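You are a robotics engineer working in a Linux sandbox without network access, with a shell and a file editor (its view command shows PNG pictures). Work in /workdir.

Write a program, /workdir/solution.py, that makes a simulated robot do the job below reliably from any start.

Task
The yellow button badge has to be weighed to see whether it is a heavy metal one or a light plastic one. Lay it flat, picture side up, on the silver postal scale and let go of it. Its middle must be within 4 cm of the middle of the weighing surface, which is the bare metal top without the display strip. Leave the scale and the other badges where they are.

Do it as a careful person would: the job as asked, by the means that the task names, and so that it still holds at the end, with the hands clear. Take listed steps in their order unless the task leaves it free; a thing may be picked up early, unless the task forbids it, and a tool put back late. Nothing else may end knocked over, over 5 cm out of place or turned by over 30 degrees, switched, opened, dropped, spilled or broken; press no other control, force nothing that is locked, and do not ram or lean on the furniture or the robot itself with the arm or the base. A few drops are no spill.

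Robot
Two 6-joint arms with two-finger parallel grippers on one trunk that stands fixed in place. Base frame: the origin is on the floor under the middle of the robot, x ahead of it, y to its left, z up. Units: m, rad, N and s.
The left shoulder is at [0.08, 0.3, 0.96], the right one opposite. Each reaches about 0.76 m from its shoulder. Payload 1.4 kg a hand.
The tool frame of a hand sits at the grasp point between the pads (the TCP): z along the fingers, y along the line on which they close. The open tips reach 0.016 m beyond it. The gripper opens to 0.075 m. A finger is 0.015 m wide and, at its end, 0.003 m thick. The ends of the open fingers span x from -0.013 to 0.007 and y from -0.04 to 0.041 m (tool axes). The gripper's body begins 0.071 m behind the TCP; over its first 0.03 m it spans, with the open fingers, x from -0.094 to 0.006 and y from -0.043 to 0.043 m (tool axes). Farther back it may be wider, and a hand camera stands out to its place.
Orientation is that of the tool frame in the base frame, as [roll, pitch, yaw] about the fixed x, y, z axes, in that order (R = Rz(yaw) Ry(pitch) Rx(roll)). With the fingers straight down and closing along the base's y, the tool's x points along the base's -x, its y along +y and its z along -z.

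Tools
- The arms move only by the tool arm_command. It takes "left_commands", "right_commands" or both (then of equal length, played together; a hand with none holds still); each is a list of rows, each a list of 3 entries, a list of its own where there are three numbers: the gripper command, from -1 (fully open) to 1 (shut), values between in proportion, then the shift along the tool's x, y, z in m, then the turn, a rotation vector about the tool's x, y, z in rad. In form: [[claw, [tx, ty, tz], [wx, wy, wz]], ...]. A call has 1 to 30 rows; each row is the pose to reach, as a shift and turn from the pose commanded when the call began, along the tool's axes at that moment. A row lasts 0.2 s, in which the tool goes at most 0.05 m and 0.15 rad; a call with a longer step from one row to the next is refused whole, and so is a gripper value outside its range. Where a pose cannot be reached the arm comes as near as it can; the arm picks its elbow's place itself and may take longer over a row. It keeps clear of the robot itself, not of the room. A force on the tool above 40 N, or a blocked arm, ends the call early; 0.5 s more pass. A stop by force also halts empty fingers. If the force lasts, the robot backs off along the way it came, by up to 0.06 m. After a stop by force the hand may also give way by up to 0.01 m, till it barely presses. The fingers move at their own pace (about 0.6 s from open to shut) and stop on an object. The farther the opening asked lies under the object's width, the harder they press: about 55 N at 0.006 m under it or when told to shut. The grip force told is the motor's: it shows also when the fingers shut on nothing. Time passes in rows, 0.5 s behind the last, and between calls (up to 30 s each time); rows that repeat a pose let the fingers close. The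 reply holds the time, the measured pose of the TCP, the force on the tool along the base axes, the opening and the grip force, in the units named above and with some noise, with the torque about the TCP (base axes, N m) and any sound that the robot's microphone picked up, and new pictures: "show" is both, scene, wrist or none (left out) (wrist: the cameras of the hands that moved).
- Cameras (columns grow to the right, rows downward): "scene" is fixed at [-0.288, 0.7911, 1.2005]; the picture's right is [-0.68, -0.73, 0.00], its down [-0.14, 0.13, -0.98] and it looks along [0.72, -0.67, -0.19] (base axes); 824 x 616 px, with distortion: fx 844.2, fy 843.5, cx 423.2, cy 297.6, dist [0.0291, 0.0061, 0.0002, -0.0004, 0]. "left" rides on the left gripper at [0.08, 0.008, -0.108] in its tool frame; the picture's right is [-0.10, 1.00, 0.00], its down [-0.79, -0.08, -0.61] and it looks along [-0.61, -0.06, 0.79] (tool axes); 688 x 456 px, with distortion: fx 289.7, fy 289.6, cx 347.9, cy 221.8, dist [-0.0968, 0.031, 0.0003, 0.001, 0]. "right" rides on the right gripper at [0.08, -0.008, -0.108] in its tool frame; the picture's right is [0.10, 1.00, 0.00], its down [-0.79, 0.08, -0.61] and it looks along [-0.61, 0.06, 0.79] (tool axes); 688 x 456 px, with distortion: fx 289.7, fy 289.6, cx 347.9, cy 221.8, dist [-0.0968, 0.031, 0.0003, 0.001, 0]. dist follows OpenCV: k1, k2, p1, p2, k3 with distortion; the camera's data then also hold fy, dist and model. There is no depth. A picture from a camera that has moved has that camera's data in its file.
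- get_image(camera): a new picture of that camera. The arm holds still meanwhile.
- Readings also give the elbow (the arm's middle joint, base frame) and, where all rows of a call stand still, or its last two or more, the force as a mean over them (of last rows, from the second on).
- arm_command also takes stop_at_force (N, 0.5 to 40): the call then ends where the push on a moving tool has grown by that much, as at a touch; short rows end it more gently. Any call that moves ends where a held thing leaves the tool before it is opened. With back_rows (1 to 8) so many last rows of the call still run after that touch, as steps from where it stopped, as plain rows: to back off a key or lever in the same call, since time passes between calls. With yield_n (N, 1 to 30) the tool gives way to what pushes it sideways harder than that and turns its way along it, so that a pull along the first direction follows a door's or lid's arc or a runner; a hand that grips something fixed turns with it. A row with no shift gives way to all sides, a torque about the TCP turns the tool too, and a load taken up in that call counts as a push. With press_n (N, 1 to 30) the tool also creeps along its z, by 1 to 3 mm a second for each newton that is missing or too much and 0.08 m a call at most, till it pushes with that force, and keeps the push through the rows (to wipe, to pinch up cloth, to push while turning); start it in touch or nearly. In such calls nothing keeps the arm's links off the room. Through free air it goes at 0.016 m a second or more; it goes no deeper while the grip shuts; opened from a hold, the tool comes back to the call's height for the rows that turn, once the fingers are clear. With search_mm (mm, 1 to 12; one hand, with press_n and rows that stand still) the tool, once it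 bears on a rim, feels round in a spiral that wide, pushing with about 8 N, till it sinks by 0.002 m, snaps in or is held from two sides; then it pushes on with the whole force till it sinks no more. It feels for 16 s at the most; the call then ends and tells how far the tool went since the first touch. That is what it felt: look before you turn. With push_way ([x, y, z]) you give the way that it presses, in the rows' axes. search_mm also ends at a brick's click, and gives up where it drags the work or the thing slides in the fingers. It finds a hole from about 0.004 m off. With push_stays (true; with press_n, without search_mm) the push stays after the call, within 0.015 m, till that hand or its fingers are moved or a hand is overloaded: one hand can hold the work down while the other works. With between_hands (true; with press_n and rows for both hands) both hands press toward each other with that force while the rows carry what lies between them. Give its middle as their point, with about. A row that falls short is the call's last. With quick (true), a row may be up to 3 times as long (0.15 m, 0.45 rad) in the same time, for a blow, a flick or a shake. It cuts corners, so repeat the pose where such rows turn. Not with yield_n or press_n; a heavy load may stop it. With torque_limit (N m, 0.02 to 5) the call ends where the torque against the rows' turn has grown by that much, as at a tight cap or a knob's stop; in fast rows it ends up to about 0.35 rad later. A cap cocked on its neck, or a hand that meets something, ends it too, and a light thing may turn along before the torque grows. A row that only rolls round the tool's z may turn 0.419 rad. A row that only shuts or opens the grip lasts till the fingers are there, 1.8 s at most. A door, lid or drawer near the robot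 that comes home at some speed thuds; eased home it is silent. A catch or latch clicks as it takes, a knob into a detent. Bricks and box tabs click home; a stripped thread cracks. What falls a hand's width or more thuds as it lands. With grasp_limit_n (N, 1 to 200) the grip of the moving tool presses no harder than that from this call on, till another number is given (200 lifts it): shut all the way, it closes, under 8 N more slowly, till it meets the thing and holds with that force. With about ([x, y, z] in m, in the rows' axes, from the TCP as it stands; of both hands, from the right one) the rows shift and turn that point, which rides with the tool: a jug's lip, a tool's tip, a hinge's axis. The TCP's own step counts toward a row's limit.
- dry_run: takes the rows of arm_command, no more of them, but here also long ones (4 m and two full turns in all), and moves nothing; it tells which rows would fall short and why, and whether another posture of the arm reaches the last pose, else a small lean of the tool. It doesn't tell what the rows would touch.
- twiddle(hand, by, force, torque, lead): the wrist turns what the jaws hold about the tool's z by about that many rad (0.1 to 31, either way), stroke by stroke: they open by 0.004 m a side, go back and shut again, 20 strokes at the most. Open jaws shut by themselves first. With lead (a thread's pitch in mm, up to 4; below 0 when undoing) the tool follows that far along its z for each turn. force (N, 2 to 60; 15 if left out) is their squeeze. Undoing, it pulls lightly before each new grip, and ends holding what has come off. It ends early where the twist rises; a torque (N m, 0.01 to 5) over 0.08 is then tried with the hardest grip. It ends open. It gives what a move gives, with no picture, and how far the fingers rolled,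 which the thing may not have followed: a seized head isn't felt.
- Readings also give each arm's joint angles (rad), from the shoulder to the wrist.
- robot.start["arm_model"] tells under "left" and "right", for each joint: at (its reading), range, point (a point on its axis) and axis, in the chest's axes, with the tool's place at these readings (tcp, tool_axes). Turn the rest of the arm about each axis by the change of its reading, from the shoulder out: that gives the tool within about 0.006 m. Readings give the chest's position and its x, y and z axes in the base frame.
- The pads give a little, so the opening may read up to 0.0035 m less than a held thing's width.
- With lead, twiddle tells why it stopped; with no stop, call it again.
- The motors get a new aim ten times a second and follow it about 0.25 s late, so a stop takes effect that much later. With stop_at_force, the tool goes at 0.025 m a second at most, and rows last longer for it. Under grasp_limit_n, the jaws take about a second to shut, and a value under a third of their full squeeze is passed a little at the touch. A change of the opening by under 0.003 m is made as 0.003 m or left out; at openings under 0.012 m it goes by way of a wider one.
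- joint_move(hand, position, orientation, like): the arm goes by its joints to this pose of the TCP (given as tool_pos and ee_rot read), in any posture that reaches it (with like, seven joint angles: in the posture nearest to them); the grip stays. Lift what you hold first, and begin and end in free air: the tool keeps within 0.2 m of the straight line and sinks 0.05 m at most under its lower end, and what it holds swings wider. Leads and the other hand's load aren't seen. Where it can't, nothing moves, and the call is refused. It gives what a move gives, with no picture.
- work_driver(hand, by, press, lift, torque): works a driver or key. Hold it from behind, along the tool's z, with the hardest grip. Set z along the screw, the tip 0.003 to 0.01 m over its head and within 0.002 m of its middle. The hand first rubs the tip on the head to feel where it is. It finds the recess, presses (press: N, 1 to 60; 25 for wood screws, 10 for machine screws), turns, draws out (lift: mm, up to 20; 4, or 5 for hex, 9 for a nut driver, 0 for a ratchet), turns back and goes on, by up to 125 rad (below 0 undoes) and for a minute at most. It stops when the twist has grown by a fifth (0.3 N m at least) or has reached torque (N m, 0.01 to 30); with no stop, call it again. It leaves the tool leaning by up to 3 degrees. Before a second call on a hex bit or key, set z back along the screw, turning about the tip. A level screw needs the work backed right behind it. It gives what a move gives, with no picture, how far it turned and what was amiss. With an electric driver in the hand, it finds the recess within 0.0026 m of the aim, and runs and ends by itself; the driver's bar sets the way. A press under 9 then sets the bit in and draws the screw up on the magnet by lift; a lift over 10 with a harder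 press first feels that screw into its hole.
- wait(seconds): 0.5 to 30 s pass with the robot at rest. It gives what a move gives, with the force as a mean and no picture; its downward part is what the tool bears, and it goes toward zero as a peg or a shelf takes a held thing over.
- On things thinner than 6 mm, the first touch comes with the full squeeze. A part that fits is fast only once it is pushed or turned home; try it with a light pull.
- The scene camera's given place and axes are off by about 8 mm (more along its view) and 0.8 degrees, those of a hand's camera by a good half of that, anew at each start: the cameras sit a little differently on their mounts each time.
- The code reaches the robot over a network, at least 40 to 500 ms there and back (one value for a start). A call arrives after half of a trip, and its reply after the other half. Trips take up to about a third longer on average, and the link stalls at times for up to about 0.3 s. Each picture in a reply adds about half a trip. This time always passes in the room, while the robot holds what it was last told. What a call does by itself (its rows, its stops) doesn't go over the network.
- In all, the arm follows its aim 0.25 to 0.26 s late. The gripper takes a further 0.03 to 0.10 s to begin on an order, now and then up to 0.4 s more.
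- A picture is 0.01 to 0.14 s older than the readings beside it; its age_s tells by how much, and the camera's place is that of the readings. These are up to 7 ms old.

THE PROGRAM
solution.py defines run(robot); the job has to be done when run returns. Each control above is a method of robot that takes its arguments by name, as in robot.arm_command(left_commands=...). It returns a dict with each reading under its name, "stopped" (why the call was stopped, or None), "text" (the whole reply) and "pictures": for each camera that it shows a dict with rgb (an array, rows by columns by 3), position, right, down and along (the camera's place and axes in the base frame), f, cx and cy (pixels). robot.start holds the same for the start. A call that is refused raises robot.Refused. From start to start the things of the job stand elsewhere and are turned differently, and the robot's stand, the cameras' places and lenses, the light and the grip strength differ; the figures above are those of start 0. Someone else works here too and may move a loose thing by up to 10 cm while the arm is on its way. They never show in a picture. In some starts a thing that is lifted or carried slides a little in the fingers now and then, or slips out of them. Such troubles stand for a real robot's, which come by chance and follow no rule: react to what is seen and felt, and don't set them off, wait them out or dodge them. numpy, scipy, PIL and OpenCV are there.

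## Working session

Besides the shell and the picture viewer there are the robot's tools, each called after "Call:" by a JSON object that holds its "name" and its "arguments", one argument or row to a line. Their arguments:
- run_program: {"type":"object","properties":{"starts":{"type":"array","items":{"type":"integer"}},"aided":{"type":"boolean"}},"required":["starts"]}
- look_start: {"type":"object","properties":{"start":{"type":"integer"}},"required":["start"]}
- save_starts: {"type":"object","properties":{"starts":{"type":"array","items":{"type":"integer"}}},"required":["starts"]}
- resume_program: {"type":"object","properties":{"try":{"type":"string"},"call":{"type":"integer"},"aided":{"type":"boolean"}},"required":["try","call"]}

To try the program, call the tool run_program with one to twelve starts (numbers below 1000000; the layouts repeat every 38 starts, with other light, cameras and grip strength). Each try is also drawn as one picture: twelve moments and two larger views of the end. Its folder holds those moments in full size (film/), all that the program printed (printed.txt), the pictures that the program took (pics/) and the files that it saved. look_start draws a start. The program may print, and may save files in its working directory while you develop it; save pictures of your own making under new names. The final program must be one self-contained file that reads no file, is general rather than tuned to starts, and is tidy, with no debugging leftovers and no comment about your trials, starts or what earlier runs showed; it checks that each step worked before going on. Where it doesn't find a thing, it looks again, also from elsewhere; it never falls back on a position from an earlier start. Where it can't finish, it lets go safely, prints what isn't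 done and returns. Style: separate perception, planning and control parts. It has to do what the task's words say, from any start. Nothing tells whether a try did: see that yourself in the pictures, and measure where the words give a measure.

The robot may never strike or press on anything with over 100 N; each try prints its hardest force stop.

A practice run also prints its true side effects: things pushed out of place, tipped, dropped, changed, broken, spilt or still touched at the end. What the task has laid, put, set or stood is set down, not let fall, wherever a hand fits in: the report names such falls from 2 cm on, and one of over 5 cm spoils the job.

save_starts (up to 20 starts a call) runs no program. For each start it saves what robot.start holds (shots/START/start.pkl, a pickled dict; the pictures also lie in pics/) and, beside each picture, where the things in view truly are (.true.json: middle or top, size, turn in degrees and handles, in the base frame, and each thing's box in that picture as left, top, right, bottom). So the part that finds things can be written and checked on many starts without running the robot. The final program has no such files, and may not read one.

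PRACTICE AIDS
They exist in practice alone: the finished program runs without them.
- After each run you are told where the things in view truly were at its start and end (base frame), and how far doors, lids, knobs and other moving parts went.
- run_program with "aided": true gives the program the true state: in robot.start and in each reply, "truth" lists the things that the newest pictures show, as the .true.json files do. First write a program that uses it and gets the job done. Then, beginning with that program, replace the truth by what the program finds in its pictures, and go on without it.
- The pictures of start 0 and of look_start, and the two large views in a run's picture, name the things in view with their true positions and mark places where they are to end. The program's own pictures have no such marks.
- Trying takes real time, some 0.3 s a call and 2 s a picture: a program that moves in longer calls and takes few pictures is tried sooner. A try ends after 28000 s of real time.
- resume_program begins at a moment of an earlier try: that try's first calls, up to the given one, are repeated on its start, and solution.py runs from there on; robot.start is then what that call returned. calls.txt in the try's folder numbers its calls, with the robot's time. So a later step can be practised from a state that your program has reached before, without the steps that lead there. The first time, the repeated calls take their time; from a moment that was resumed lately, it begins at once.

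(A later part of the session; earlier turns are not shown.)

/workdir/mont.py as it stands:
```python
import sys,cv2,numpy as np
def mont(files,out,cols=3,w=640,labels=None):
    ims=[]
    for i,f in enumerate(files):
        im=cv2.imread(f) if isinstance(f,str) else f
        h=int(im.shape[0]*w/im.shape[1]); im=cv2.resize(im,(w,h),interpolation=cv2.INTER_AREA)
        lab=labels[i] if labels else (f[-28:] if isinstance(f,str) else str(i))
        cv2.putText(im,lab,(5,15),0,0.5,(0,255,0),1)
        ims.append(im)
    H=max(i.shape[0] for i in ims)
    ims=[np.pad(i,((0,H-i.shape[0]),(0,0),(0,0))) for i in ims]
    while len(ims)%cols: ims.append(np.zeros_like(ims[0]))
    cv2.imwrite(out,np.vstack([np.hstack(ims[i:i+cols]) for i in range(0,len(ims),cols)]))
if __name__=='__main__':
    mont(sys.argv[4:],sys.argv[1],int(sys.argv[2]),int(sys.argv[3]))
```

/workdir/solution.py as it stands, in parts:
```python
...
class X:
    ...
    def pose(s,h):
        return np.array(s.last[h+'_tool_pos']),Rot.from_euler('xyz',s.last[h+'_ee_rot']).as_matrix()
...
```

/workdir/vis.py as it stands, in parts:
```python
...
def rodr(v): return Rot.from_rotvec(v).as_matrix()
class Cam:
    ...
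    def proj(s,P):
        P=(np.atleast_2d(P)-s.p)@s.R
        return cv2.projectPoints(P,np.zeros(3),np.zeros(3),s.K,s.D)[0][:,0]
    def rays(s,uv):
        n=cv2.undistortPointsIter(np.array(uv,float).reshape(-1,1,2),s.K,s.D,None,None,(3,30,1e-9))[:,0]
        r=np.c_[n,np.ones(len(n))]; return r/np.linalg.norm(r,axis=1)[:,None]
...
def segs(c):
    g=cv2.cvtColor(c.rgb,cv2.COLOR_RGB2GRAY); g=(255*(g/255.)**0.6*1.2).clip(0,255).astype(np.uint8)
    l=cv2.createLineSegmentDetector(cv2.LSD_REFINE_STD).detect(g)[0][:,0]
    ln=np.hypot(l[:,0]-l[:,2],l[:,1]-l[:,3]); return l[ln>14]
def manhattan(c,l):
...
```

View /workdir/tmp/m1.png

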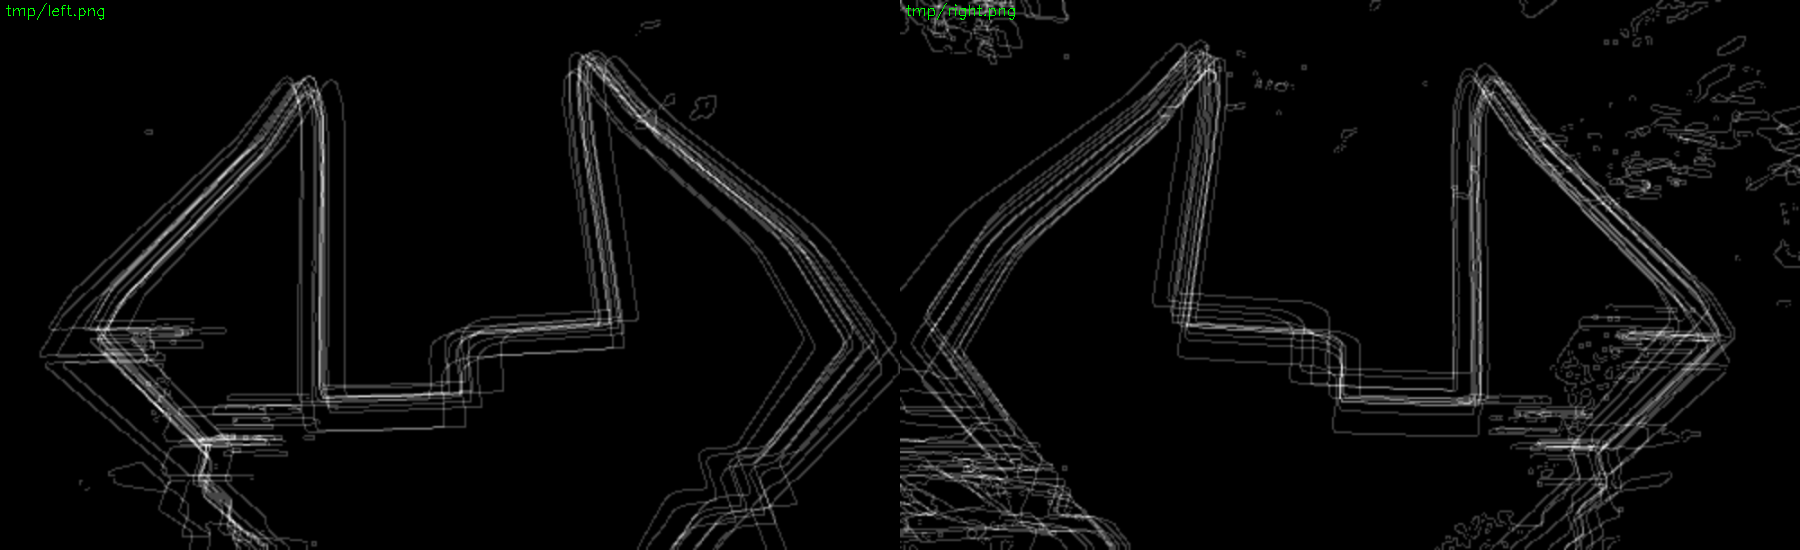

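```bash
cd /workdir; cat >> vis.py <<'E'
def tool_pose(o,h): return np.array(o[h+'_tool_pos']),Rot.from_euler('xyz',o[h+'_ee_rot']).as_matrix()
def hand_mask(c,o,h,grow=9):
    p,R=tool_pose(o,h); w=o[h+'_grip_width']/2
    m=np.zeros(c.rgb.shape[:2],np.uint8)
    parts=[[(x,s*(w+y),z) for x,y,z in [(0.002,0,0.016),(0.002,0.003,0.016),(0.006,0.033,-0.062),(0.006,0,-0.062),(-0.01,0,0.016),(-0.02,0.03,-0.04),(-0.04,0,-0.03),(0.006,0.03,-0.075),(0.006,0,-0.075)]] for s in (1,-1)]
    parts.append([(x,y,z) for x in (0.008,) for y in (-0.048,0.048) for z in (-0.059,-0.11)])
    for P in parts:
        u=c.proj(p+np.array(P)@R.T); cv2.fillConvexPoly(m,cv2.convexHull(u.astype(np.int32)),1)
    return cv2.dilate(m,cv2.getStructuringElement(cv2.MORPH_ELLIPSE,(2*grow+1,)*2))>0
def level(c,o,h):
    l=segs(c); m=hand_mask(c,o,h,12); H,W=m.shape
    t=np.linspace(0,1,5)[:,None,None]; u=(l[:,:2]*t+l[:,2:]*(1-t)).round().astype(int)
    bad=m[u[...,1].clip(0,H-1),u[...,0].clip(0,W-1)].mean(0)>0.7
    l=l[~bad]; return l,manhattan(c,l)
def chroma(rgb,s=0.7):
    f=cv2.GaussianBlur(rgb.astype(np.float32),(0,0),s)+4
    return np.log(f[...,1]/f[...,0]),np.log(f[...,2]/f[...,0])
E
cat > t6.py <<'E'
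from vis import *; import pickle; from kin import Arm; from mont import mont
from scipy import ndimage as ni
np.set_printoptions(precision=2,suppress=True,linewidth=170)
ims=[];D={}
for s in [0,1,2,4,6,7,8,9,14,19,25,27]:
    L=pickle.load(open(f'runs/004_start{s}/log.pkl','rb')); h='left'; a=Arm(L[0],h); D[s]=[]
    for i,o in enumerate(L):
        if h not in o.get('pictures',{}): continue
        c=Cam(o['pictures'][h]); l,(R,k,ok)=level(c,o,h); R0=c.R; p,Rt=tool_pose(o,h); m=hand_mask(c,o,h,4)
        e=Rot.from_matrix(R@c.R.T).as_rotvec(); c.R=R
        g,b=chroma(c.rgb); pts=[];uv=[]
        im=cv2.cvtColor(c.rgb,cv2.COLOR_RGB2BGR).copy()
        for t in o['truth']:
            if t['name'] not in('button badge','badge blank') or t['centre'][2]>0.885: continue
            P=np.array(t['centre']); 
            if (P-c.p)@c.R[:,2]<0.05: continue
            u=c.proj(P)[0]; rad=290*0.019/((P-c.p)@c.R[:,2]); r=int(rad*1.3+12); x,y=u.round().astype(int)
            if x<r or y<r or x>687-r or y>455-r or m[y-r:y+r,x-r:x+r].mean()>0.1: continue
            G,B=g[y-r:y+r,x-r:x+r],b[y-r:y+r,x-r:x+r]; g0,b0=np.median(G),np.median(B)
            mk=((G-g0)-0.4*(B-b0)>0.14) if t['name']=='button badge' else (np.hypot(G-g0,0.5*(B-b0))>0.13)
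            lab,n=ni.label(ni.binary_fill_holes(ni.binary_closing(mk,iterations=2)))
            if not n: continue
            cs=[(np.hypot(*(np.array(ni.center_of_mass(lab==j))-r)),j) for j in range(1,n+1) if (lab==j).sum()>0.6*rad*rad]
            if not cs: continue
            j=min(cs)[1]; cy,cx=ni.center_of_mass(lab==j); uv.append((x-r+cx,y-r+cy)); pts.append(P)
            cv2.drawMarker(im,(int(uv[-1][0]),int(uv[-1][1])),(255,255,255),0,6)
        cp=None
        if len(pts)>=2:
            rr=c.rays(uv)@R.T; A=np.vstack([np.eye(3)-np.outer(r,r) for r in rr]); bb=np.concatenate([(np.eye(3)-np.outer(r,r))@P for r,P in zip(rr,pts)])
            if np.linalg.svd(A)[1][-1]>0.2: cp=np.linalg.lstsq(A,bb,rcond=None)[0]
        q=np.array(o[h+'_joint angles'])[a.idx]
        D[s].append((i,e,q,cp,c.p,Rt,p))
        if s in(0,2,19): print(s,i,'world',np.degrees(e),'tool',np.degrees(Rt.T@e),'dcam',None if cp is None else 1e3*(cp-c.p), 'dtcp', None if cp is None else 1e3*(cp+rodr(e)@(p-c.p)-p),len(pts))
        im[m]//=2
        for sg,kk,oo in zip(l,k,ok):
            if oo: cv2.line(im,tuple(sg[:2].astype(int)),tuple(sg[2:].astype(int)),[(0,0,255),(0,255,0),(255,0,0)][kk],1)
        if s==2: ims.append(im)
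    A=np.vstack([np.hstack([a.fk(d[2])[3].T,d[5]]) for d in D[s]]); y=np.concatenate([d[1] for d in D[s]])
    W=np.diag(1/np.radians([1,1,1,2,2,2,.5,.5,.5])**2)*np.radians(0.3)**2
    x=np.linalg.solve(A.T@A+W,A.T@y); print(s,'offs',np.degrees(x),'res',np.degrees((A@x-y).reshape(-1,3).std(0)))
mont(ims[:6],'tmp/m1.png',3,600)
E
python3 t6.py
```

```text
0 0 world [-1.2   0.52  1.63] tool [ 1.19  0.51 -1.64] dcam None dtcp None 0
0 5 world [-2.25  0.17  0.81] tool [ 1.53  0.18 -1.84] dcam [-9.76 -1.28  1.45] dtcp [-9.8  -1.58  1.42] 4
0 6 world [-1.84  0.82  0.94] tool [ 1.23  0.47 -1.79] dcam [-9.43  2.04  1.99] dtcp [-9.69  2.28  1.28] 4
0 7 world [-1.06  1.27  0.9 ] tool [ 0.7   0.95 -1.47] dcam [-8.1   3.31  3.19] dtcp [-8.61  4.19  1.35] 3
0 8 world [-1.59  1.2   0.57] tool [ 0.79  1.06 -1.6 ] dcam None dtcp None 1
0 offs [-0.38  0.18  0.18  0.71 -1.22  1.22 -0.01 -0.3  -0.08] res [0.12 0.17 0.08]
1 offs [-0.4  -0.23 -0.23 -0.9  -2.63 -2.32  0.01 -0.37  0.15] res [0.16 0.13 0.19]
2 0 world [-0.5   0.86 -2.56] tool [0.52 0.82 2.57] dcam None dtcp None 0
2 5 world [ 0.55  0.39 -2.48] tool [0.8  0.37 2.41] dcam [-3.23  3.1   1.74] dtcp [-3.97 -1.72  0.82] 4
2 6 world [ 0.98  0.62 -2.25] tool [0.37 0.81 2.37] dcam [0.35 2.4  1.19] dtcp [-1.5  -1.27 -0.64] 4
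2 7 world [ 1.6   0.7  -2.34] tool [0.03 1.09 2.71] dcam None dtcp None 1
2 8 world [ 1.12  0.76 -2.5 ] tool [0.19 0.9  2.69] dcam [1.38 1.43 0.6 ] dtcp [-0.6  -2.34 -1.43] 3
2 9 world [ 0.95  0.93 -2.63] tool [0.34 1.06 2.73] dcam [1.94 2.31 0.86] dtcp [-0.4  -1.74 -1.42] 2
2 10 world [ 1.08  0.93 -2.72] tool [0.32 1.09 2.86] dcam None dtcp None 1
2 offs [-0.2   0.18  0.18  0.74 -0.63 -2.66 -0.22 -0.17  0.17] res [0.1  0.13 0.12]
4 offs [-0.34 -0.02 -0.02 -0.09  0.49 -2.91 -0.11 -0.27  0.18] res [0.16 0.16 0.19]
6 offs [-0.3   0.38  0.38  1.51  0.37  0.7  -0.22 -0.65 -0.05] res [0.23 0.23 0.24]
7 offs [-0.18  0.19  0.19  0.75 -0.79 -3.18 -0.27 -0.56  0.2 ] res [0.15 0.07 0.06]
8 offs [-0.41  0.37  0.37  1.48 -1.67 -1.29 -0.12 -0.25  0.08] res [0.15 0.14 0.1 ]
9 offs [-0.54 -0.4  -0.4  -1.61  0.35  0.55  0.06 -0.95 -0.04] res [0.3  0.15 0.21]
14 offs [ 0.01 -0.41 -0.41 -1.66  0.11 -2.22 -0.06 -0.21  0.14] res [0.07 0.1  0.1 ]
19 0 world [-2.14 -3.77  2.6 ] tool [ 2.14 -3.73 -2.64] dcam None dtcp None 0
19 5 world [-3.6  -2.15  1.13] tool [ 2.49 -2.14 -2.84] dcam None dtcp None 3
19 6 world [-3.59 -0.49  0.88] tool [ 2.59 -1.12 -2.44] dcam None dtcp None 3
19 7 world [-3.13  0.7   1.05] tool [ 2.21 -0.12 -2.54] dcam None dtcp None 0
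19 8 world [-3.03 -0.84  1.39] tool [ 2.22 -0.74 -2.52] dcam [ 3.51 -1.52 -0.45] dtcp [ 4.56 -2.04  1.54] 2
19 9 world [-3.41 -1.21  1.01] tool [ 2.66 -1.13 -2.4 ] dcam [ 1.45  0.96 -0.8 ] dtcp [ 2.84 -0.53  2.14] 2
19 10 world [-3.03 -0.96  1.47] tool [ 2.19 -0.92 -2.58] dcam [ 3.54 -0.09 -1.32] dtcp [ 4.79 -0.45  1.04] 2
19 offs [-1.13  0.05  0.05  0.22 -3.16  1.45 -0.16 -1.14 -0.09] res [0.22 0.19 0.14]
25 offs [ 0.15 -0.62 -0.62 -2.47  1.17  0.2  -0.01 -0.37 -0.01] res [0.11 0.12 0.18]
27 offs [-0.76  0.33  0.33  1.31 -2.47  3.16 -0.21 -0.22 -0.2 ] res [0.09 0.28 0.13]
```

View /workdir/tmp/m1.png

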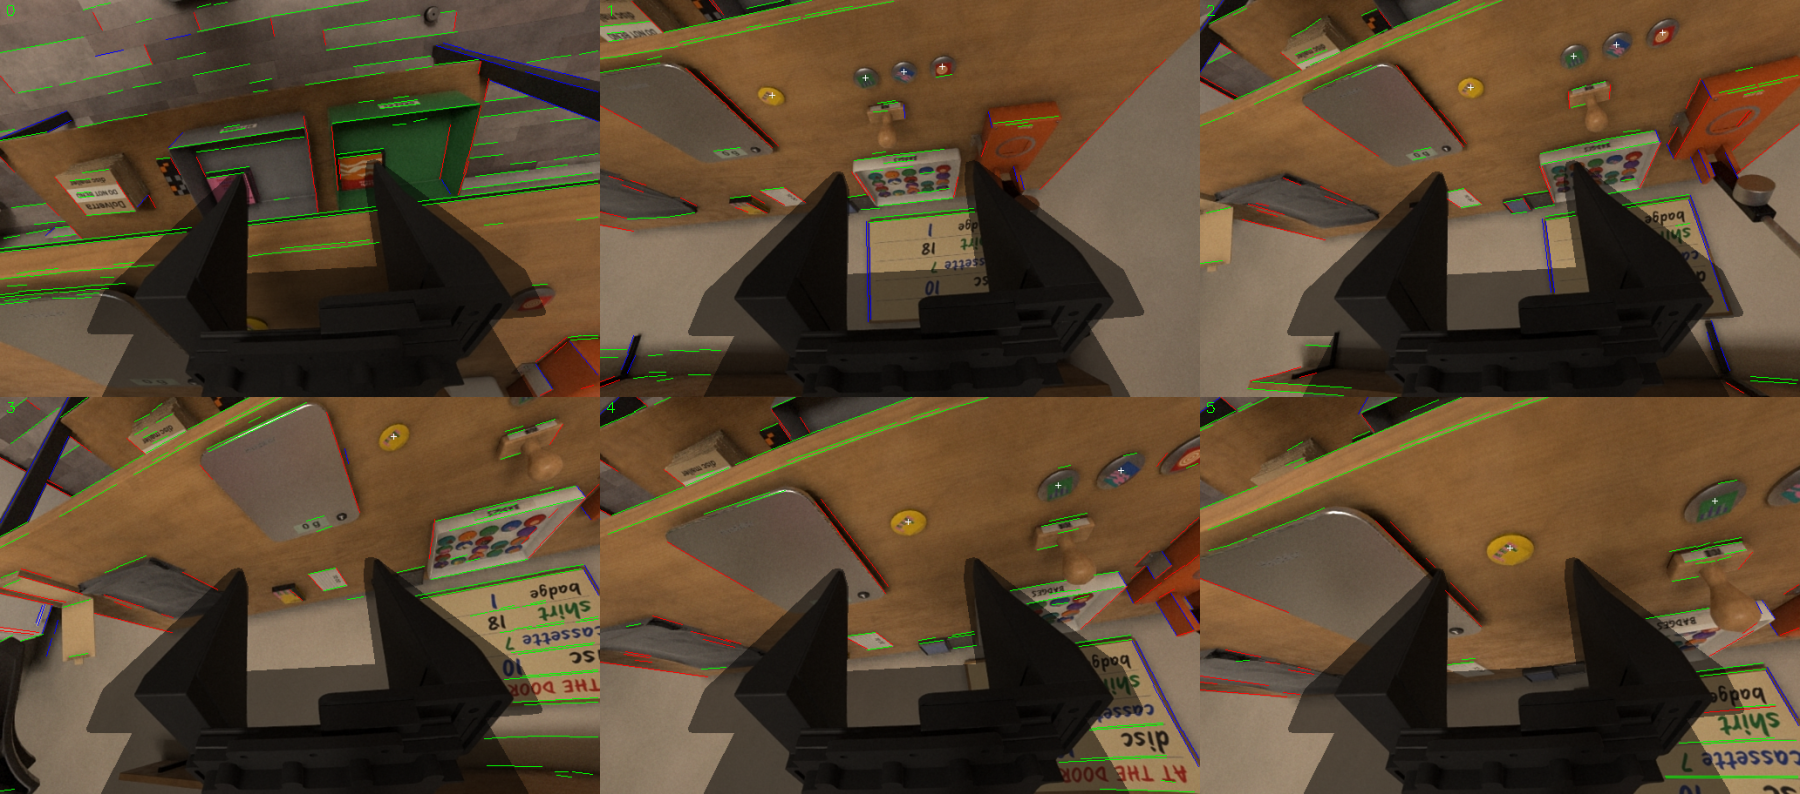

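```bash
cd /workdir
cat > t7.py <<'E'
from vis import *; import pickle; from scipy import ndimage as ni; from mont import mont
np.set_printoptions(precision=2,suppress=True,linewidth=170)
def apex(img,u,r=22,k=4):
    x,y=np.round(u).astype(int); w=img[y-r:y+r+1,x-r:x+r+1].astype(np.float32)
    w=cv2.resize(w,None,fx=k,fy=k,interpolation=cv2.INTER_CUBIC)
    dark=np.percentile(w[-8*k:],15); br=np.percentile(w[:r*k],50)
    lab,n=ni.label(w<(dark+br)/2); j=np.bincount(lab[-1])[1:].argmax()+1
    ys,xs=np.nonzero(lab==j); top=ys.min(); s=ys<top+2.5*k
    return np.array([x-r+(xs[s].mean()+.5)/k-.5,y-r+top/k-.5])
def tips(c,o,h,img):
    p,R=tool_pose(o,h); w=o[h+'_grip_width']/2
    return np.array([apex(img,c.proj(p+R@[0.001,s*(w+0.001),0.016])[0]) for s in(-1,1)])
if __name__=='__main__':
  out=[];crops=[]
  for s in [0,1,2,4,6,7,8,9,14,19,25,27]:
    L=pickle.load(open(f'runs/004_start{s}/log.pkl','rb'))
    for h in ['left','right']:
        O=[o for o in L if h in o.get('pictures',{}) and o[h+'_grip_width']>0.07]
        img=np.max([cv2.GaussianBlur(o['pictures'][h]['rgb'][...,0],(0,0),0.6) for o in O[1:]],0)
        c=Cam(O[1]['pictures'][h]); p,R=tool_pose(O[1],h); u=tips(c,O[1],h,img); Rm=R.T@c.R; cm=R.T@(c.p-p)
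        r=c.rays(u)@Rm.T; r/=np.hypot(r[:,0],r[:,2])[:,None]; d=0.077/(r[1,1]-r[0,1]); mid=cm+d*r.mean(0)
        roll=np.degrees(np.linalg.norm((r[1]-r[0])[[0,2]])*np.sign(r[1,0]-r[0,0])*d/0.077)
        t=''
        if h=='left' and L[-1][h+'_grip_width']<0.07:
            o=L[-1]; u2=tips(Cam(o['pictures'][h]),o,h,cv2.GaussianBlur(o['pictures'][h]['rgb'][...,0],(0,0),0.6)); r2=c.rays(u2)@Rm.T; r2/=np.hypot(r2[:,0],r2[:,2])[:,None]
            dd=(O[1][h+'_grip_width']-o[h+'_grip_width'])/((r[1,1]-r[0,1])-(r2[1,1]-r2[0,1])); t=f'metric d {dd:.4f} vs {d:.4f} w {O[1][h+"_grip_width"]} {o[h+"_grip_width"]}'
        print(s,h,1e3*mid,'%.2f'%roll,t); out.append(np.r_[1e3*mid,roll])
  print(np.mean(out,0),np.std(out,0))
  for s,i in [(25,-1),(8,-1),(6,-1),(27,-1),(19,-1),(7,-1),(14,-1),(4,-1)]:
    L=pickle.load(open(f'runs/004_start{s}/log.pkl','rb')); o=L[i]; c=Cam(o['pictures']['left'])
    b=[t for t in o['truth'] if t['name']=='button badge' and t['centre'][2]<0.885][0]['centre']; x,y=c.proj(b)[0].astype(int)
    crops.append(cv2.resize((255*(c.rgb[max(0,y-45):y+55,x-60:x+60,::-1]/255.)**0.7).astype(np.uint8),None,fx=4,fy=4,interpolation=cv2.INTER_CUBIC))
  mont(crops,'tmp/m1.png',4,480)
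E
python3 t7.py
```

```text
0 left [ 1.58 -0.77 17.13] 0.15 
0 right [12.21  0.08  9.64] -0.28 
1 left [11.04 -3.02 12.09] -0.07 metric d 0.1398 vs 0.1371 w 0.075 0.056
1 right [15.94  0.82  3.01] -1.23 
2 left [ 5.87  2.15 12.15] 0.08 metric d 0.1419 vs 0.1402 w 0.075 0.0561
2 right [ 8.64  1.87 15.46] -0.84 
4 left [ 5.77  1.6  13.21] 0.54 metric d 0.1443 vs 0.1416 w 0.0749 0.0559
4 right [ 9.01 -1.71 12.23] 0.03 
6 left [ 6.29 -0.35 14.37] -0.06 metric d 0.1453 vs 0.1428 w 0.075 0.056
6 right [ 4.95 -5.12 18.13] -0.51 
7 left [ 8.42  0.02 15.15] 0.05 metric d 0.1446 vs 0.1423 w 0.0749 0.0559
7 right [ 6.52  1.35 13.12] 0.01 
8 left [-0.42 -1.6  18.74] 0.15 metric d 0.2690 vs 0.1494 w 0.0749 0.056
8 right [ 5.4   0.35 11.31] 0.05 
9 left [ 6.98  6.47 13.41] 0.04 metric d 0.1461 vs 0.1415 w 0.0751 0.0559
9 right [10.33 -1.16 15.25] -0.19 
14 left [12.52  0.05  6.99] 0.37 metric d 0.2087 vs 0.1333 w 0.0749 0.0559
14 right [ 1.88 -0.08 14.76] 0.17 
19 left [ 8.73  0.45 12.74] -0.12 metric d 0.1437 vs 0.1399 w 0.075 0.056
19 right [ 3.05 -1.28 27.25] -5.35 
25 left [ 8.9   1.32 13.47] 0.27 metric d 0.1261 vs 0.1395 w 0.0749 0.0562
25 right [12.34 -5.09 12.27] -0.53 
27 left [12.68 -1.98  6.66] 0.12 metric d 0.1336 vs 0.1327 w 0.075 0.0561
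27 right [ 7.72 -1.14  7.23] 0.34 
[ 7.76 -0.28 13.16 -0.28] [3.9  2.34 4.68 1.12]
```

View /workdir/tmp/m1.png

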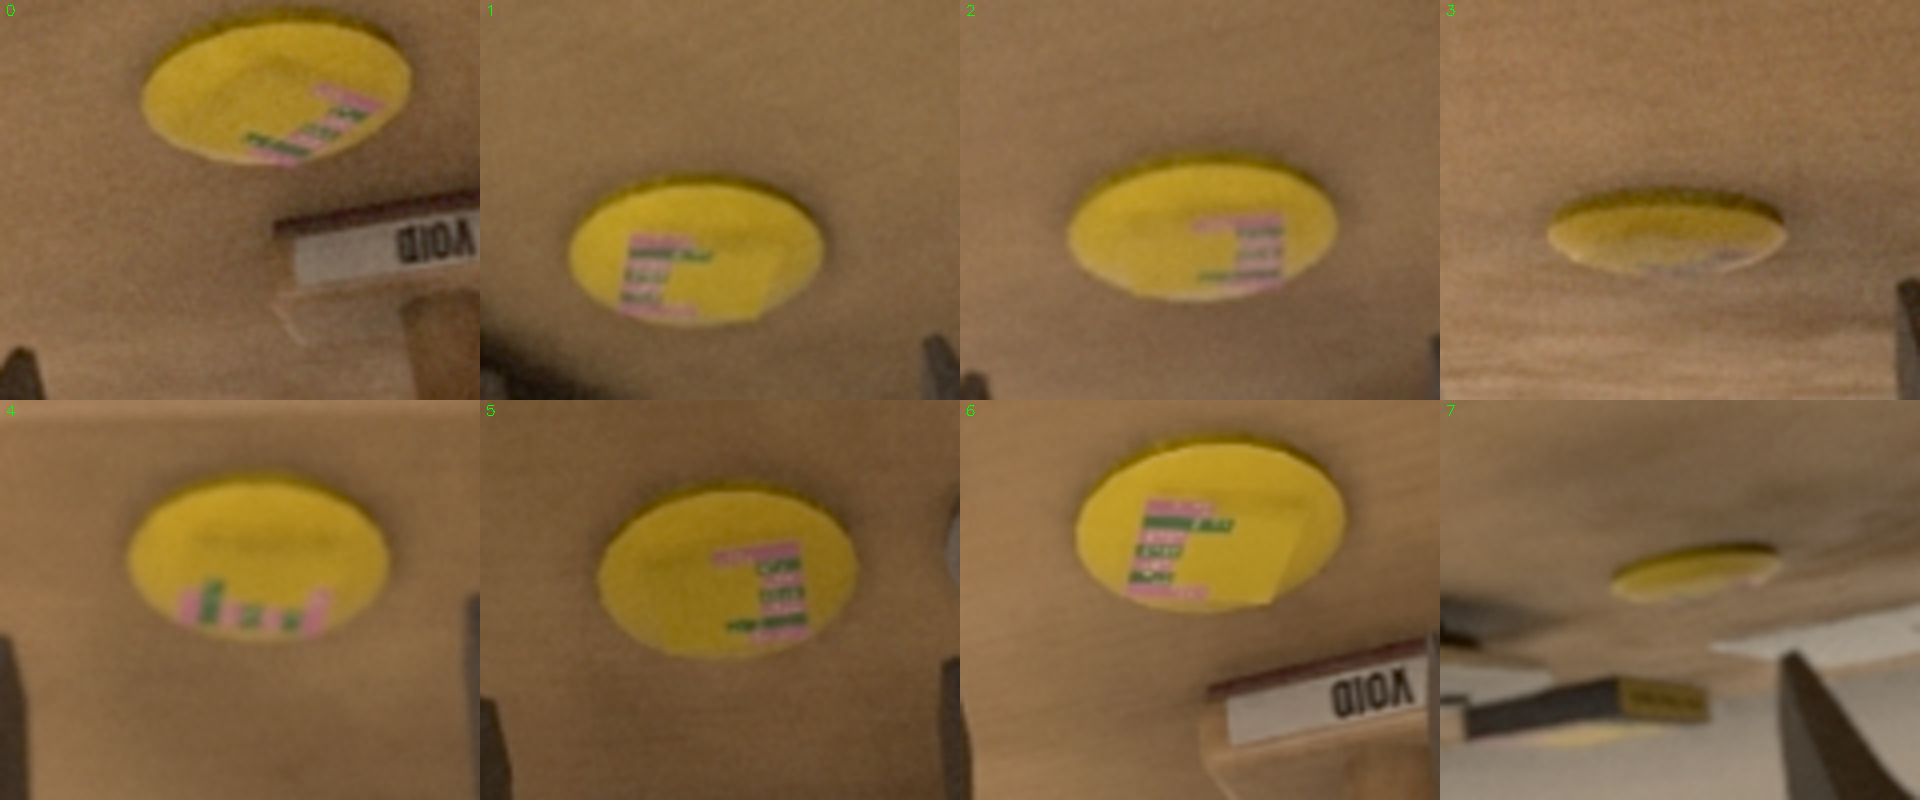

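```bash
cd /workdir
mkdir -p src; cat > src/a_base.py <<'E'
"""Lay the yellow button badge on the postal scale.

Perception turns the hand cameras' pictures into a map of the bench, planning
chooses hands, postures and paths in that map, control moves the arms, and the
job at the end strings checked steps together until the badge lies on the scale.
"""
from dataclasses import dataclass
from itertools import combinations

import cv2
import numpy as np
from scipy import ndimage
from scipy.optimize import least_squares
from scipy.spatial.transform import Rotation

SIDES = ("left", "right")
UP = np.array([0.0, 0.0, 1.0])
DEG = np.pi / 180

# The things of the job; profiles are (radius, height) pairs.
BADGE_RADIUS = 0.019
BADGE_HEIGHT = 0.006
BADGE_PROFILE = [(0.019, 0.0), (0.019, 0.002), (0.015, 0.0036), (0.010, 0.005), (0.004, 0.0058)]
SCALE_SIZE = np.array([0.22, 0.17])
SCALE_HEIGHT = 0.018
SCALE_CORNER = 0.022
DISPLAY_OFFSET = 0.086
PAN_OFFSET = 0.018
STAMP_BASE = np.array([0.062, 0.032, 0.020])
STAMP_PROFILE = [(0.008, 0.020), (0.0075, 0.028), (0.0075, 0.036), (0.010, 0.045), (0.0135, 0.055),
                 (0.0145, 0.063), (0.0125, 0.071), (0.007, 0.0765), (0.001, 0.078)]

# The hand, in tool axes. TIP lies midway between the fingertip corners that
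# meet a flat top first when the hand leans forward.
TIP = np.array([0.0065, 0.0, 0.0155])
TIP_HALF_THICKNESS = 0.0017
FULL_OPENING = 0.075


def unit(v):
    return v / np.linalg.norm(v, axis=-1, keepdims=True)


def turn(vector):
    """Rotation matrix of a rotation vector."""
    angle = np.sqrt(np.dot(vector, vector))
    if angle < 1e-12:
        return np.eye(3)
    x, y, z = np.asarray(vector) / angle
    cross = np.array([[0, -z, y], [z, 0, -x], [-y, x, 0]])
    return np.eye(3) + np.sin(angle) * cross + (1 - np.cos(angle)) * cross @ cross


def turn_vector(matrix):
    return Rotation.from_matrix(matrix).as_rotvec()


def bearing(angle):
    """Level unit vector at this angle from straight ahead."""
    return np.array([np.cos(angle), np.sin(angle), 0.0])


def flat(v):
    return np.array([v[0], v[1], 0.0])


@dataclass
class Pose:
    """A place and the three axes (as columns) that go with it."""
    place: np.ndarray
    axes: np.ndarray

    def apply(self, points):
        return self.place + np.asarray(points) @ self.axes.T

    def shifted(self, by):
        return Pose(self.place + by, self.axes)

    @property
    def tip(self):
        return self.apply(TIP)


def tool_reading(reply, side):
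    return Pose(np.array(reply[side + "_tool_pos"], float),
                Rotation.from_euler("xyz", reply[side + "_ee_rot"]).as_matrix())


E
cat > src/b_camera.py <<'E'
# ---------------------------------------------------------------------------
# Perception: cameras
# ---------------------------------------------------------------------------

class View:
    """A picture with its lens and the best known pose of its camera."""

    def __init__(self, picture):
        self.rgb = np.asarray(picture["rgb"], np.uint8)
        self.matrix = np.array([[picture["f"], 0, picture["cx"]],
                                [0, picture.get("fy", picture["f"]), picture["cy"]], [0, 0, 1.0]])
        self.focal = float(picture["f"])
        self.lens = np.array(picture.get("dist", np.zeros(5)), float)
        axes = np.column_stack([picture["right"], picture["down"], picture["along"]])
        self.pose = Pose(np.array(picture["position"], float), Rotation.from_matrix(axes).as_matrix())
        self.hidden = np.zeros(self.rgb.shape[:2], bool)

    def project(self, points):
        """Pixels of points in the base frame; far outside for those behind the lens."""
        local = (np.asarray(points) - self.pose.place) @ self.pose.axes
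        depth = np.maximum(local[..., 2], 1e-3)
        x, y = np.clip(local[..., 0] / depth, -3, 3), np.clip(local[..., 1] / depth, -3, 3)
        k1, k2, p1, p2, k3 = self.lens
        r2 = x * x + y * y
        radial = 1 + r2 * (k1 + r2 * (k2 + r2 * k3))
        u = x * radial + 2 * p1 * x * y + p2 * (r2 + 2 * x * x)
        v = y * radial + 2 * p2 * x * y + p1 * (r2 + 2 * y * y)
        return np.stack([u, v], -1) * np.diag(self.matrix)[:2] + self.matrix[:2, 2]

    def local_rays(self, pixels):
        pixels = np.array(pixels, float).reshape(-1, 1, 2)
        ideal = cv2.undistortPointsIter(pixels, self.matrix, self.lens, None, None, (3, 30, 1e-9))[:, 0]
        return unit(np.column_stack([ideal, np.ones(len(ideal))]))

    def rays(self, pixels):
        return self.local_rays(pixels) @ self.pose.axes.T

    def sample(self, image, points, outside=0.0):
        """Values of an image at a two-dimensional array of points."""
        return cv2.remap(image.astype(np.float32), self.project(points).astype(np.float32), None,
                         cv2.INTER_LINEAR, borderValue=(outside,) * 4)

    def sees(self, points):
        return self.sample(~self.hidden, points) > 0.99

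    def tint(self, blur=0.7):
        """Green and blue relative to red, as logarithms, which shade leaves alone."""
        log = np.log(cv2.GaussianBlur(self.rgb.astype(np.float32), (0, 0), blur) + 4)
        return log[..., 1:] - log[..., :1]


def finger_corners(sign, opening):
    """Corners of one finger, in tool axes."""
    corners = [(0.007, 0.0, 0.016), (0.007, 0.003, 0.016), (-0.003, 0.0, 0.016), (-0.003, 0.003, 0.016),
               (0.003, 0.0, -0.062), (0.003, 0.032, -0.062), (-0.055, 0.0, -0.045), (-0.055, 0.024, -0.045)]
    return np.array([(x, sign * (opening / 2 + y), z) for x, y, z in corners])


def hand_outline(view, tool, opening):
    """Mask of the pixels that the camera's own hand covers."""
    body = [(0.004, y, z) for y in (-0.05, 0.05) for z in (-0.06, -0.12)]
    mask = np.zeros(view.rgb.shape[:2], np.uint8)
    for part in (finger_corners(1, opening), finger_corners(-1, opening), body):
        cv2.fillConvexPoly(mask, cv2.convexHull(view.project(tool.apply(part)).astype(np.int32)), 1)
    return cv2.dilate(mask, cv2.getStructuringElement(cv2.MORPH_ELLIPSE, (13, 13))) > 0


def edge_planes(view):
    """Normal (camera axes) and length of the plane through each straight edge of the room."""
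    grey = cv2.cvtColor(view.rgb, cv2.COLOR_RGB2GRAY) / 255.0
    found = cv2.createLineSegmentDetector().detect(np.uint8(np.clip(306 * grey ** 0.6, 0, 255)))[0]
    if found is None:
        return np.zeros((0, 3)), np.zeros(0)
    start, end = found[:, 0, :2], found[:, 0, 2:]
    share = np.linspace(0, 1, 5)[:, None, None]
    along = start * share + end * (1 - share)
    near_hand = ndimage.binary_dilation(view.hidden, iterations=6)
    covered = ndimage.map_coordinates(near_hand, [along[..., 1], along[..., 0]], order=0, mode="nearest")
    normals = np.cross(view.local_rays(start), view.local_rays(end))
    keep = (covered.mean(0) < 0.7) & (np.linalg.norm(end - start, axis=1) > 14)
    return unit(normals[keep]), np.linalg.norm(normals[keep], axis=1) * view.focal


def align_with_room(view, doubt):
    """Camera axes under which the room's edges run level, square and plumb.

    doubt is the expected error (rad) of the axes that the view has now.
    """
    normals, lengths = edge_planes(view)
    axes = view.pose.axes
    for width in np.geomspace(max(2 * doubt, 0.7 * DEG), 0.6 * DEG, 12):
        turned = normals @ axes.T
        nearest = np.abs(turned).argmin(1)
        miss = turned[np.arange(len(turned)), nearest]
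        spread = np.hypot(width, 0.4 / lengths)
        weight = lengths / 15 * np.exp(-0.5 * (miss / spread) ** 2) / spread ** 2
        slope = np.cross(turned, np.eye(3)[nearest])
        strayed = turn_vector(axes @ view.pose.axes.T)
        step = np.linalg.solve((slope.T * weight) @ slope + np.eye(3) / doubt ** 2,
                               (slope.T * weight) @ miss + strayed / doubt ** 2)
        axes = turn(-step) @ axes
    return axes


def find_fingertip(image, guess, reach=24, zoom=4):
    """Topmost pixel of the dark finger near guess, or None without contrast."""
    x, y = np.round(guess).astype(int)
    patch = cv2.resize(image[y - reach:y + reach + 1, x - reach:x + reach + 1], None,
                       fx=zoom, fy=zoom, interpolation=cv2.INTER_CUBIC)
    dark, bright = np.percentile(patch[-8 * zoom:], 15), np.percentile(patch[:reach * zoom], 40)
    labels, _ = ndimage.label(patch < (dark + bright) / 2)
    if bright < 1.3 * dark or not labels[-1].any():
        return None
    rows, columns = np.nonzero(labels == np.bincount(labels[-1])[1:].argmax() + 1)
    crest = columns[rows < rows.min() + 2.5 * zoom]
    if rows.min() == 0 or np.ptp(crest) > 11 * zoom:
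        return None
    return np.array([x, y]) - reach - 0.5 + np.array([crest.mean() + 0.5, rows.min()]) / zoom


class HandEye:
    """Where a hand and its camera truly are, given what the motors read.

    The camera's seat comes from the fingertips in its pictures, the hand's
    twist from the room's edges, and its shift from things of known place.
    """

    def __init__(self, side, reply):
        self.side = side
        tool, camera = tool_reading(reply, side), View(reply["pictures"][side]).pose
        self.given_seat = Pose(tool.axes.T @ (camera.place - tool.place), tool.axes.T @ camera.axes)
        self.seat = self.given_seat
        self.calibrated = False
        self.backdrop = None
        self.twist = np.eye(3)
        self.twist_doubt = 2.5 * DEG
        self.shift = np.zeros(3)

    def true_pose(self, read):
        return Pose(read.place + self.shift, read.axes @ self.twist)

    def read_pose(self, true):
        return Pose(true.place - self.shift, true.axes @ self.twist.T)

    def view(self, reply):
        """The hand's picture in a reply, with its camera's pose corrected."""
        view = View(reply["pictures"][self.side])
        read, opening = tool_reading(reply, self.side), reply[self.side + "_grip_width"]
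        if opening > FULL_OPENING - 0.001:
            self._calibrate_seat(view)
        tool = self._seat_camera(view, read)
        view.hidden = hand_outline(view, tool, opening)
        self.twist = read.axes.T @ align_with_room(view, self.twist_doubt) @ self.seat.axes.T
        self.twist_doubt = 1.0 * DEG
        self._seat_camera(view, read)
        return view

    def _seat_camera(self, view, read):
        tool = self.true_pose(read)
        view.pose = Pose(tool.apply(self.seat.place), tool.axes @ self.seat.axes)
        return tool

    def _calibrate_seat(self, view):
        red = cv2.GaussianBlur(view.rgb[..., 0].astype(np.float32), (0, 0), 0.6)
        self.backdrop = red if self.backdrop is None else np.maximum(self.backdrop, red)
        span = FULL_OPENING + 2 * TIP_HALF_THICKNESS
        view.pose = self.given_seat
        guesses = view.project(TIP + np.outer([-0.5, 0.5], [0, span, 0]))
        pixels = [find_fingertip(self.backdrop, guess) for guess in guesses]
        if any(pixel is None for pixel in pixels):
            return
        rays = view.rays(pixels)
        rays /= np.hypot(rays[:, 0], rays[:, 2])[:, None]
        across = rays[1] - rays[0]
        roll = np.cross(unit(across), [0, 1, 0])
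        axes = turn(roll) @ self.given_seat.axes
        place = TIP - turn(roll) @ rays.mean(0) * span / np.linalg.norm(across)
        if np.linalg.norm(roll) < 2 * DEG and np.linalg.norm(place - self.given_seat.place) < 0.022:
            self.seat, self.calibrated = Pose(place, axes), True


E
cat > dev.py <<'E'
import glob,pickle,numpy as np,cv2
from mont import mont
np.set_printoptions(precision=2,suppress=True,linewidth=170)
for _f in sorted(glob.glob('/workdir/src/[a-y]_*.py')): exec(compile(open(_f).read(),_f,'exec'))
S4=[0,1,2,4,6,7,8,9,14,19,25,27]
def load(d): return pickle.load(open(f'/workdir/runs/{d}/log.pkl','rb'))
def truth(o):
    T={}
    for t in o['truth']:
        if t['name']=='button badge' and t['centre'][0]>0.84 and t['centre'][2]>0.8855: continue
        T.setdefault(t['name'],t)
    return T
def views4(s):
    L=load(f'004_start{s}'); eye={h:HandEye(h,L[0]) for h in SIDES}; V=[]
    for h in SIDES: eye[h].view(L[0])
    for o in L[1:]:
        for h in SIDES:
            if h in o.get('pictures',{}): v=eye[h].view(o); v.reply=o; v.side=h; V.append(v)
    return V,eye
def bgr(im,g=0.75): return (255*(im[...,::-1]/255.)**g).astype(np.uint8)
E
cat > t8.py <<'E'
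from dev import *
ims=[]
xs=np.arange(0.36,0.92,0.002); ys=np.arange(0.62,-0.42,-0.002)
G=np.stack([*np.meshgrid(xs[::-1],ys,indexing='ij'),np.full((len(xs),len(ys)),0.88)],-1)
for s in S4:
    V,eye=views4(s); T=truth(V[0].reply)
    print(s,[ (eye[h].calibrated,1e3*(eye[h].seat.place-eye[h].given_seat.place),np.degrees(turn_vector(eye[h].twist))) for h in SIDES])
    txt=''
    for v in V[1:5:3]:
        t=v.tint(1.0); f=lambda P:v.sample(np.dstack([t,v.rgb[...,0]]),np.array([[P]]))[0,0]
        b=np.array(T['button badge']['centre']); txt+=f"  wood {f(b+[-0.0,0.035,0])} badge {f(b+[-0.012,0,0])} scale {f(np.array(T['postal scale pan']['top']))}"
    print(txt)
    if s in (1,7,25):
        for v in [V[1],V[2],V[4]]: ims.append(bgr(v.sample(v.rgb*~v.hidden[...,None],G)))
mont(ims,'tmp/m1.png',3,600)
E
python3 t8.py | sed 's/array//g'
```

```text
0 [(True, ([ 6.66,  1.55, -3.82]), ([ 0.84,  1.1 , -1.86])), (True, ([-4.16, -0.2 ,  2.76]), ([-1.39,  0.61,  0.6 ]))]
  wood [-0.38 -0.92 93.94] badge [ -0.31  -1.54 145.06] scale [-0.24 -0.5  85.84]  wood [-0.38 -0.99 75.1 ] badge [ -0.33  -1.81 112.44] scale [-0.19 -0.37 86.44]
1 [(True, ([-2.39,  3.69,  1.79]), ([ 2.32, -1.6 ,  2.07])), (True, ([-2.45, -4.03,  0.69]), ([ 1.64, -0.75, -0.28]))]
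  wood [ -0.35  -0.91 103.47] badge [ -0.3  -1.5 150.2] scale [-0.17 -0.38 75.05]  wood [0. 0. 0.] badge [0. 0. 0.] scale [-0.17 -0.37 97.02]
2 [(True, ([ 2.84, -1.75,  0.86]), ([0.36, 1.12, 2.76])), (True, ([-3.25, -0.16,  2.09]), ([-2.11, -3.49,  1.24]))]
  wood [-0.4  -0.94 95.94] badge [ -0.34  -1.31 156.18] scale [-0.26 -0.53 71.  ]  wood [ -0.36  -0.97 115.  ] badge [ -0.35  -1.34 159.83] scale [ -0.19  -0.36 105.56]
4 [(True, ([ 2.32, -1.57, -0.29]), ([-0.87, -0.12,  2.51])), (True, ([-0.94,  1.17, -0.14]), ([-2.03, -3.64, -1.68]))]
  wood [ -0.37  -0.92 114.73] badge [ -0.32  -1.78 146.97] scale [-0.17 -0.35 96.35]  wood [-0.35 -0.94 97.95] badge [ -0.28  -1.96 143.03] scale [-0.14 -0.34 80.7 ]
6 [(True, ([ 2.11,  0.31, -1.31]), ([-0.7 ,  1.97, -0.74])), (True, ([ 2.25,  5.65, -2.46]), ([-0.05, -2.27,  3.5 ]))]
  wood [ -0.36  -0.93 106.75] badge [ -0.31  -1.43 163.03] scale [-0.16 -0.35 98.53]  wood [-0.35 -0.86 97.02] badge [ -0.31  -1.67 134.45] scale [-0.15 -0.29 94.03]
7 [(True, ([-0.22,  0.06, -2.65]), ([0.45, 0.5 , 3.03])), (True, ([ 1.66, -2.25,  0.5 ]), ([ 0.61, -0.12,  1.14]))]
  wood [-0.37 -0.84 61.03] badge [ -0.31  -1.58 148.9 ] scale [-0.21 -0.5  66.75]  wood [0. 0. 0.] badge [0. 0. 0.] scale [-0.23 -0.45 86.  ]
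8 [(True, ([ 8.78,  2.12, -5.95]), ([1.3 , 2.21, 0.88])), (True, ([ 2.49, -0.14,  1.1 ]), ([-0.01, -0.19,  1.37]))]
  wood [ -0.38  -0.91 117.18] badge [ -0.34  -1.43 166.72] scale [-0.18 -0.37 88.09]  wood [ -0.35  -0.9  105.8 ] badge [ -0.28  -1.73 151.61] scale [-0.15 -0.35 81.74]
9 [(True, ([ 1.18, -6.41, -0.39]), ([-1.12, -3.46, -1.15])), (True, ([-2.51,  0.65, -2.03]), ([1.21, 1.19, 0.97]))]
  wood [ -0.4   -0.96 122.39] badge [ -0.31  -1.92 173.  ] scale [-0.26 -0.47 91.95]  wood [ -0.31  -0.84 111.53] badge [ -0.25  -1.45 164.16] scale [-0.09 -0.25 80.95]
14 [(True, ([-9.26, -2.17, 12.04]), ([ 0.62, -2.48,  0.87])), (True, ([ 6.91, -0.8 , -0.56]), ([-2.26,  2.62, -4.72]))]
  wood [ -0.34  -1.33 132.26] badge [ -0.37  -1.26 111.5 ] scale [-0.23 -0.47 78.22]  wood [0. 0. 0.] badge [0. 0. 0.] scale [-0.17 -0.38 79.48]
19 [(True, ([-0.65, -0.25,  0.06]), ([ 2.12, -0.91, -2.47])), (True, ([ 2.05,  5.02, -1.97]), ([ 1.22, -3.46, -2.63]))]
  wood [ -0.33  -0.82 117.86] badge [ -0.26  -1.33 168.28] scale [-0.19 -0.4  77.84]  wood [0. 0. 0.] badge [0. 0. 0.] scale [-0.22 -0.41 98.38]
25 [(True, ([-0.21, -1.24, -0.01]), ([-0.93, -4.11,  0.05])), (True, ([-4.57,  5.11,  1.17]), ([-1.26,  1.82, -2.51]))]
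  wood [ -0.32  -0.92 126.9 ] badge [ -0.29  -1.46 142.44] scale [ -0.14  -0.33 107.29]  wood [-0.43 -1.01 92.56] badge [ -0.32  -2.04 141.51] scale [-0.15 -0.37 87.1 ]
27 [(True, ([-4.88,  2.2 ,  6.37]), ([ 1.87,  1.87, -3.95])), (True, ([0.52, 1.08, 5.83]), ([1.03, 3.22, 0.63]))]
  wood [ -0.37  -0.94 108.  ] badge [ -0.37  -1.13 111.33] scale [-0.23 -0.47 83.41]  wood [-0.42 -0.99 92.32] badge [-0.37 -1.61 97.07] scale [-0.23 -0.44 95.75]
```

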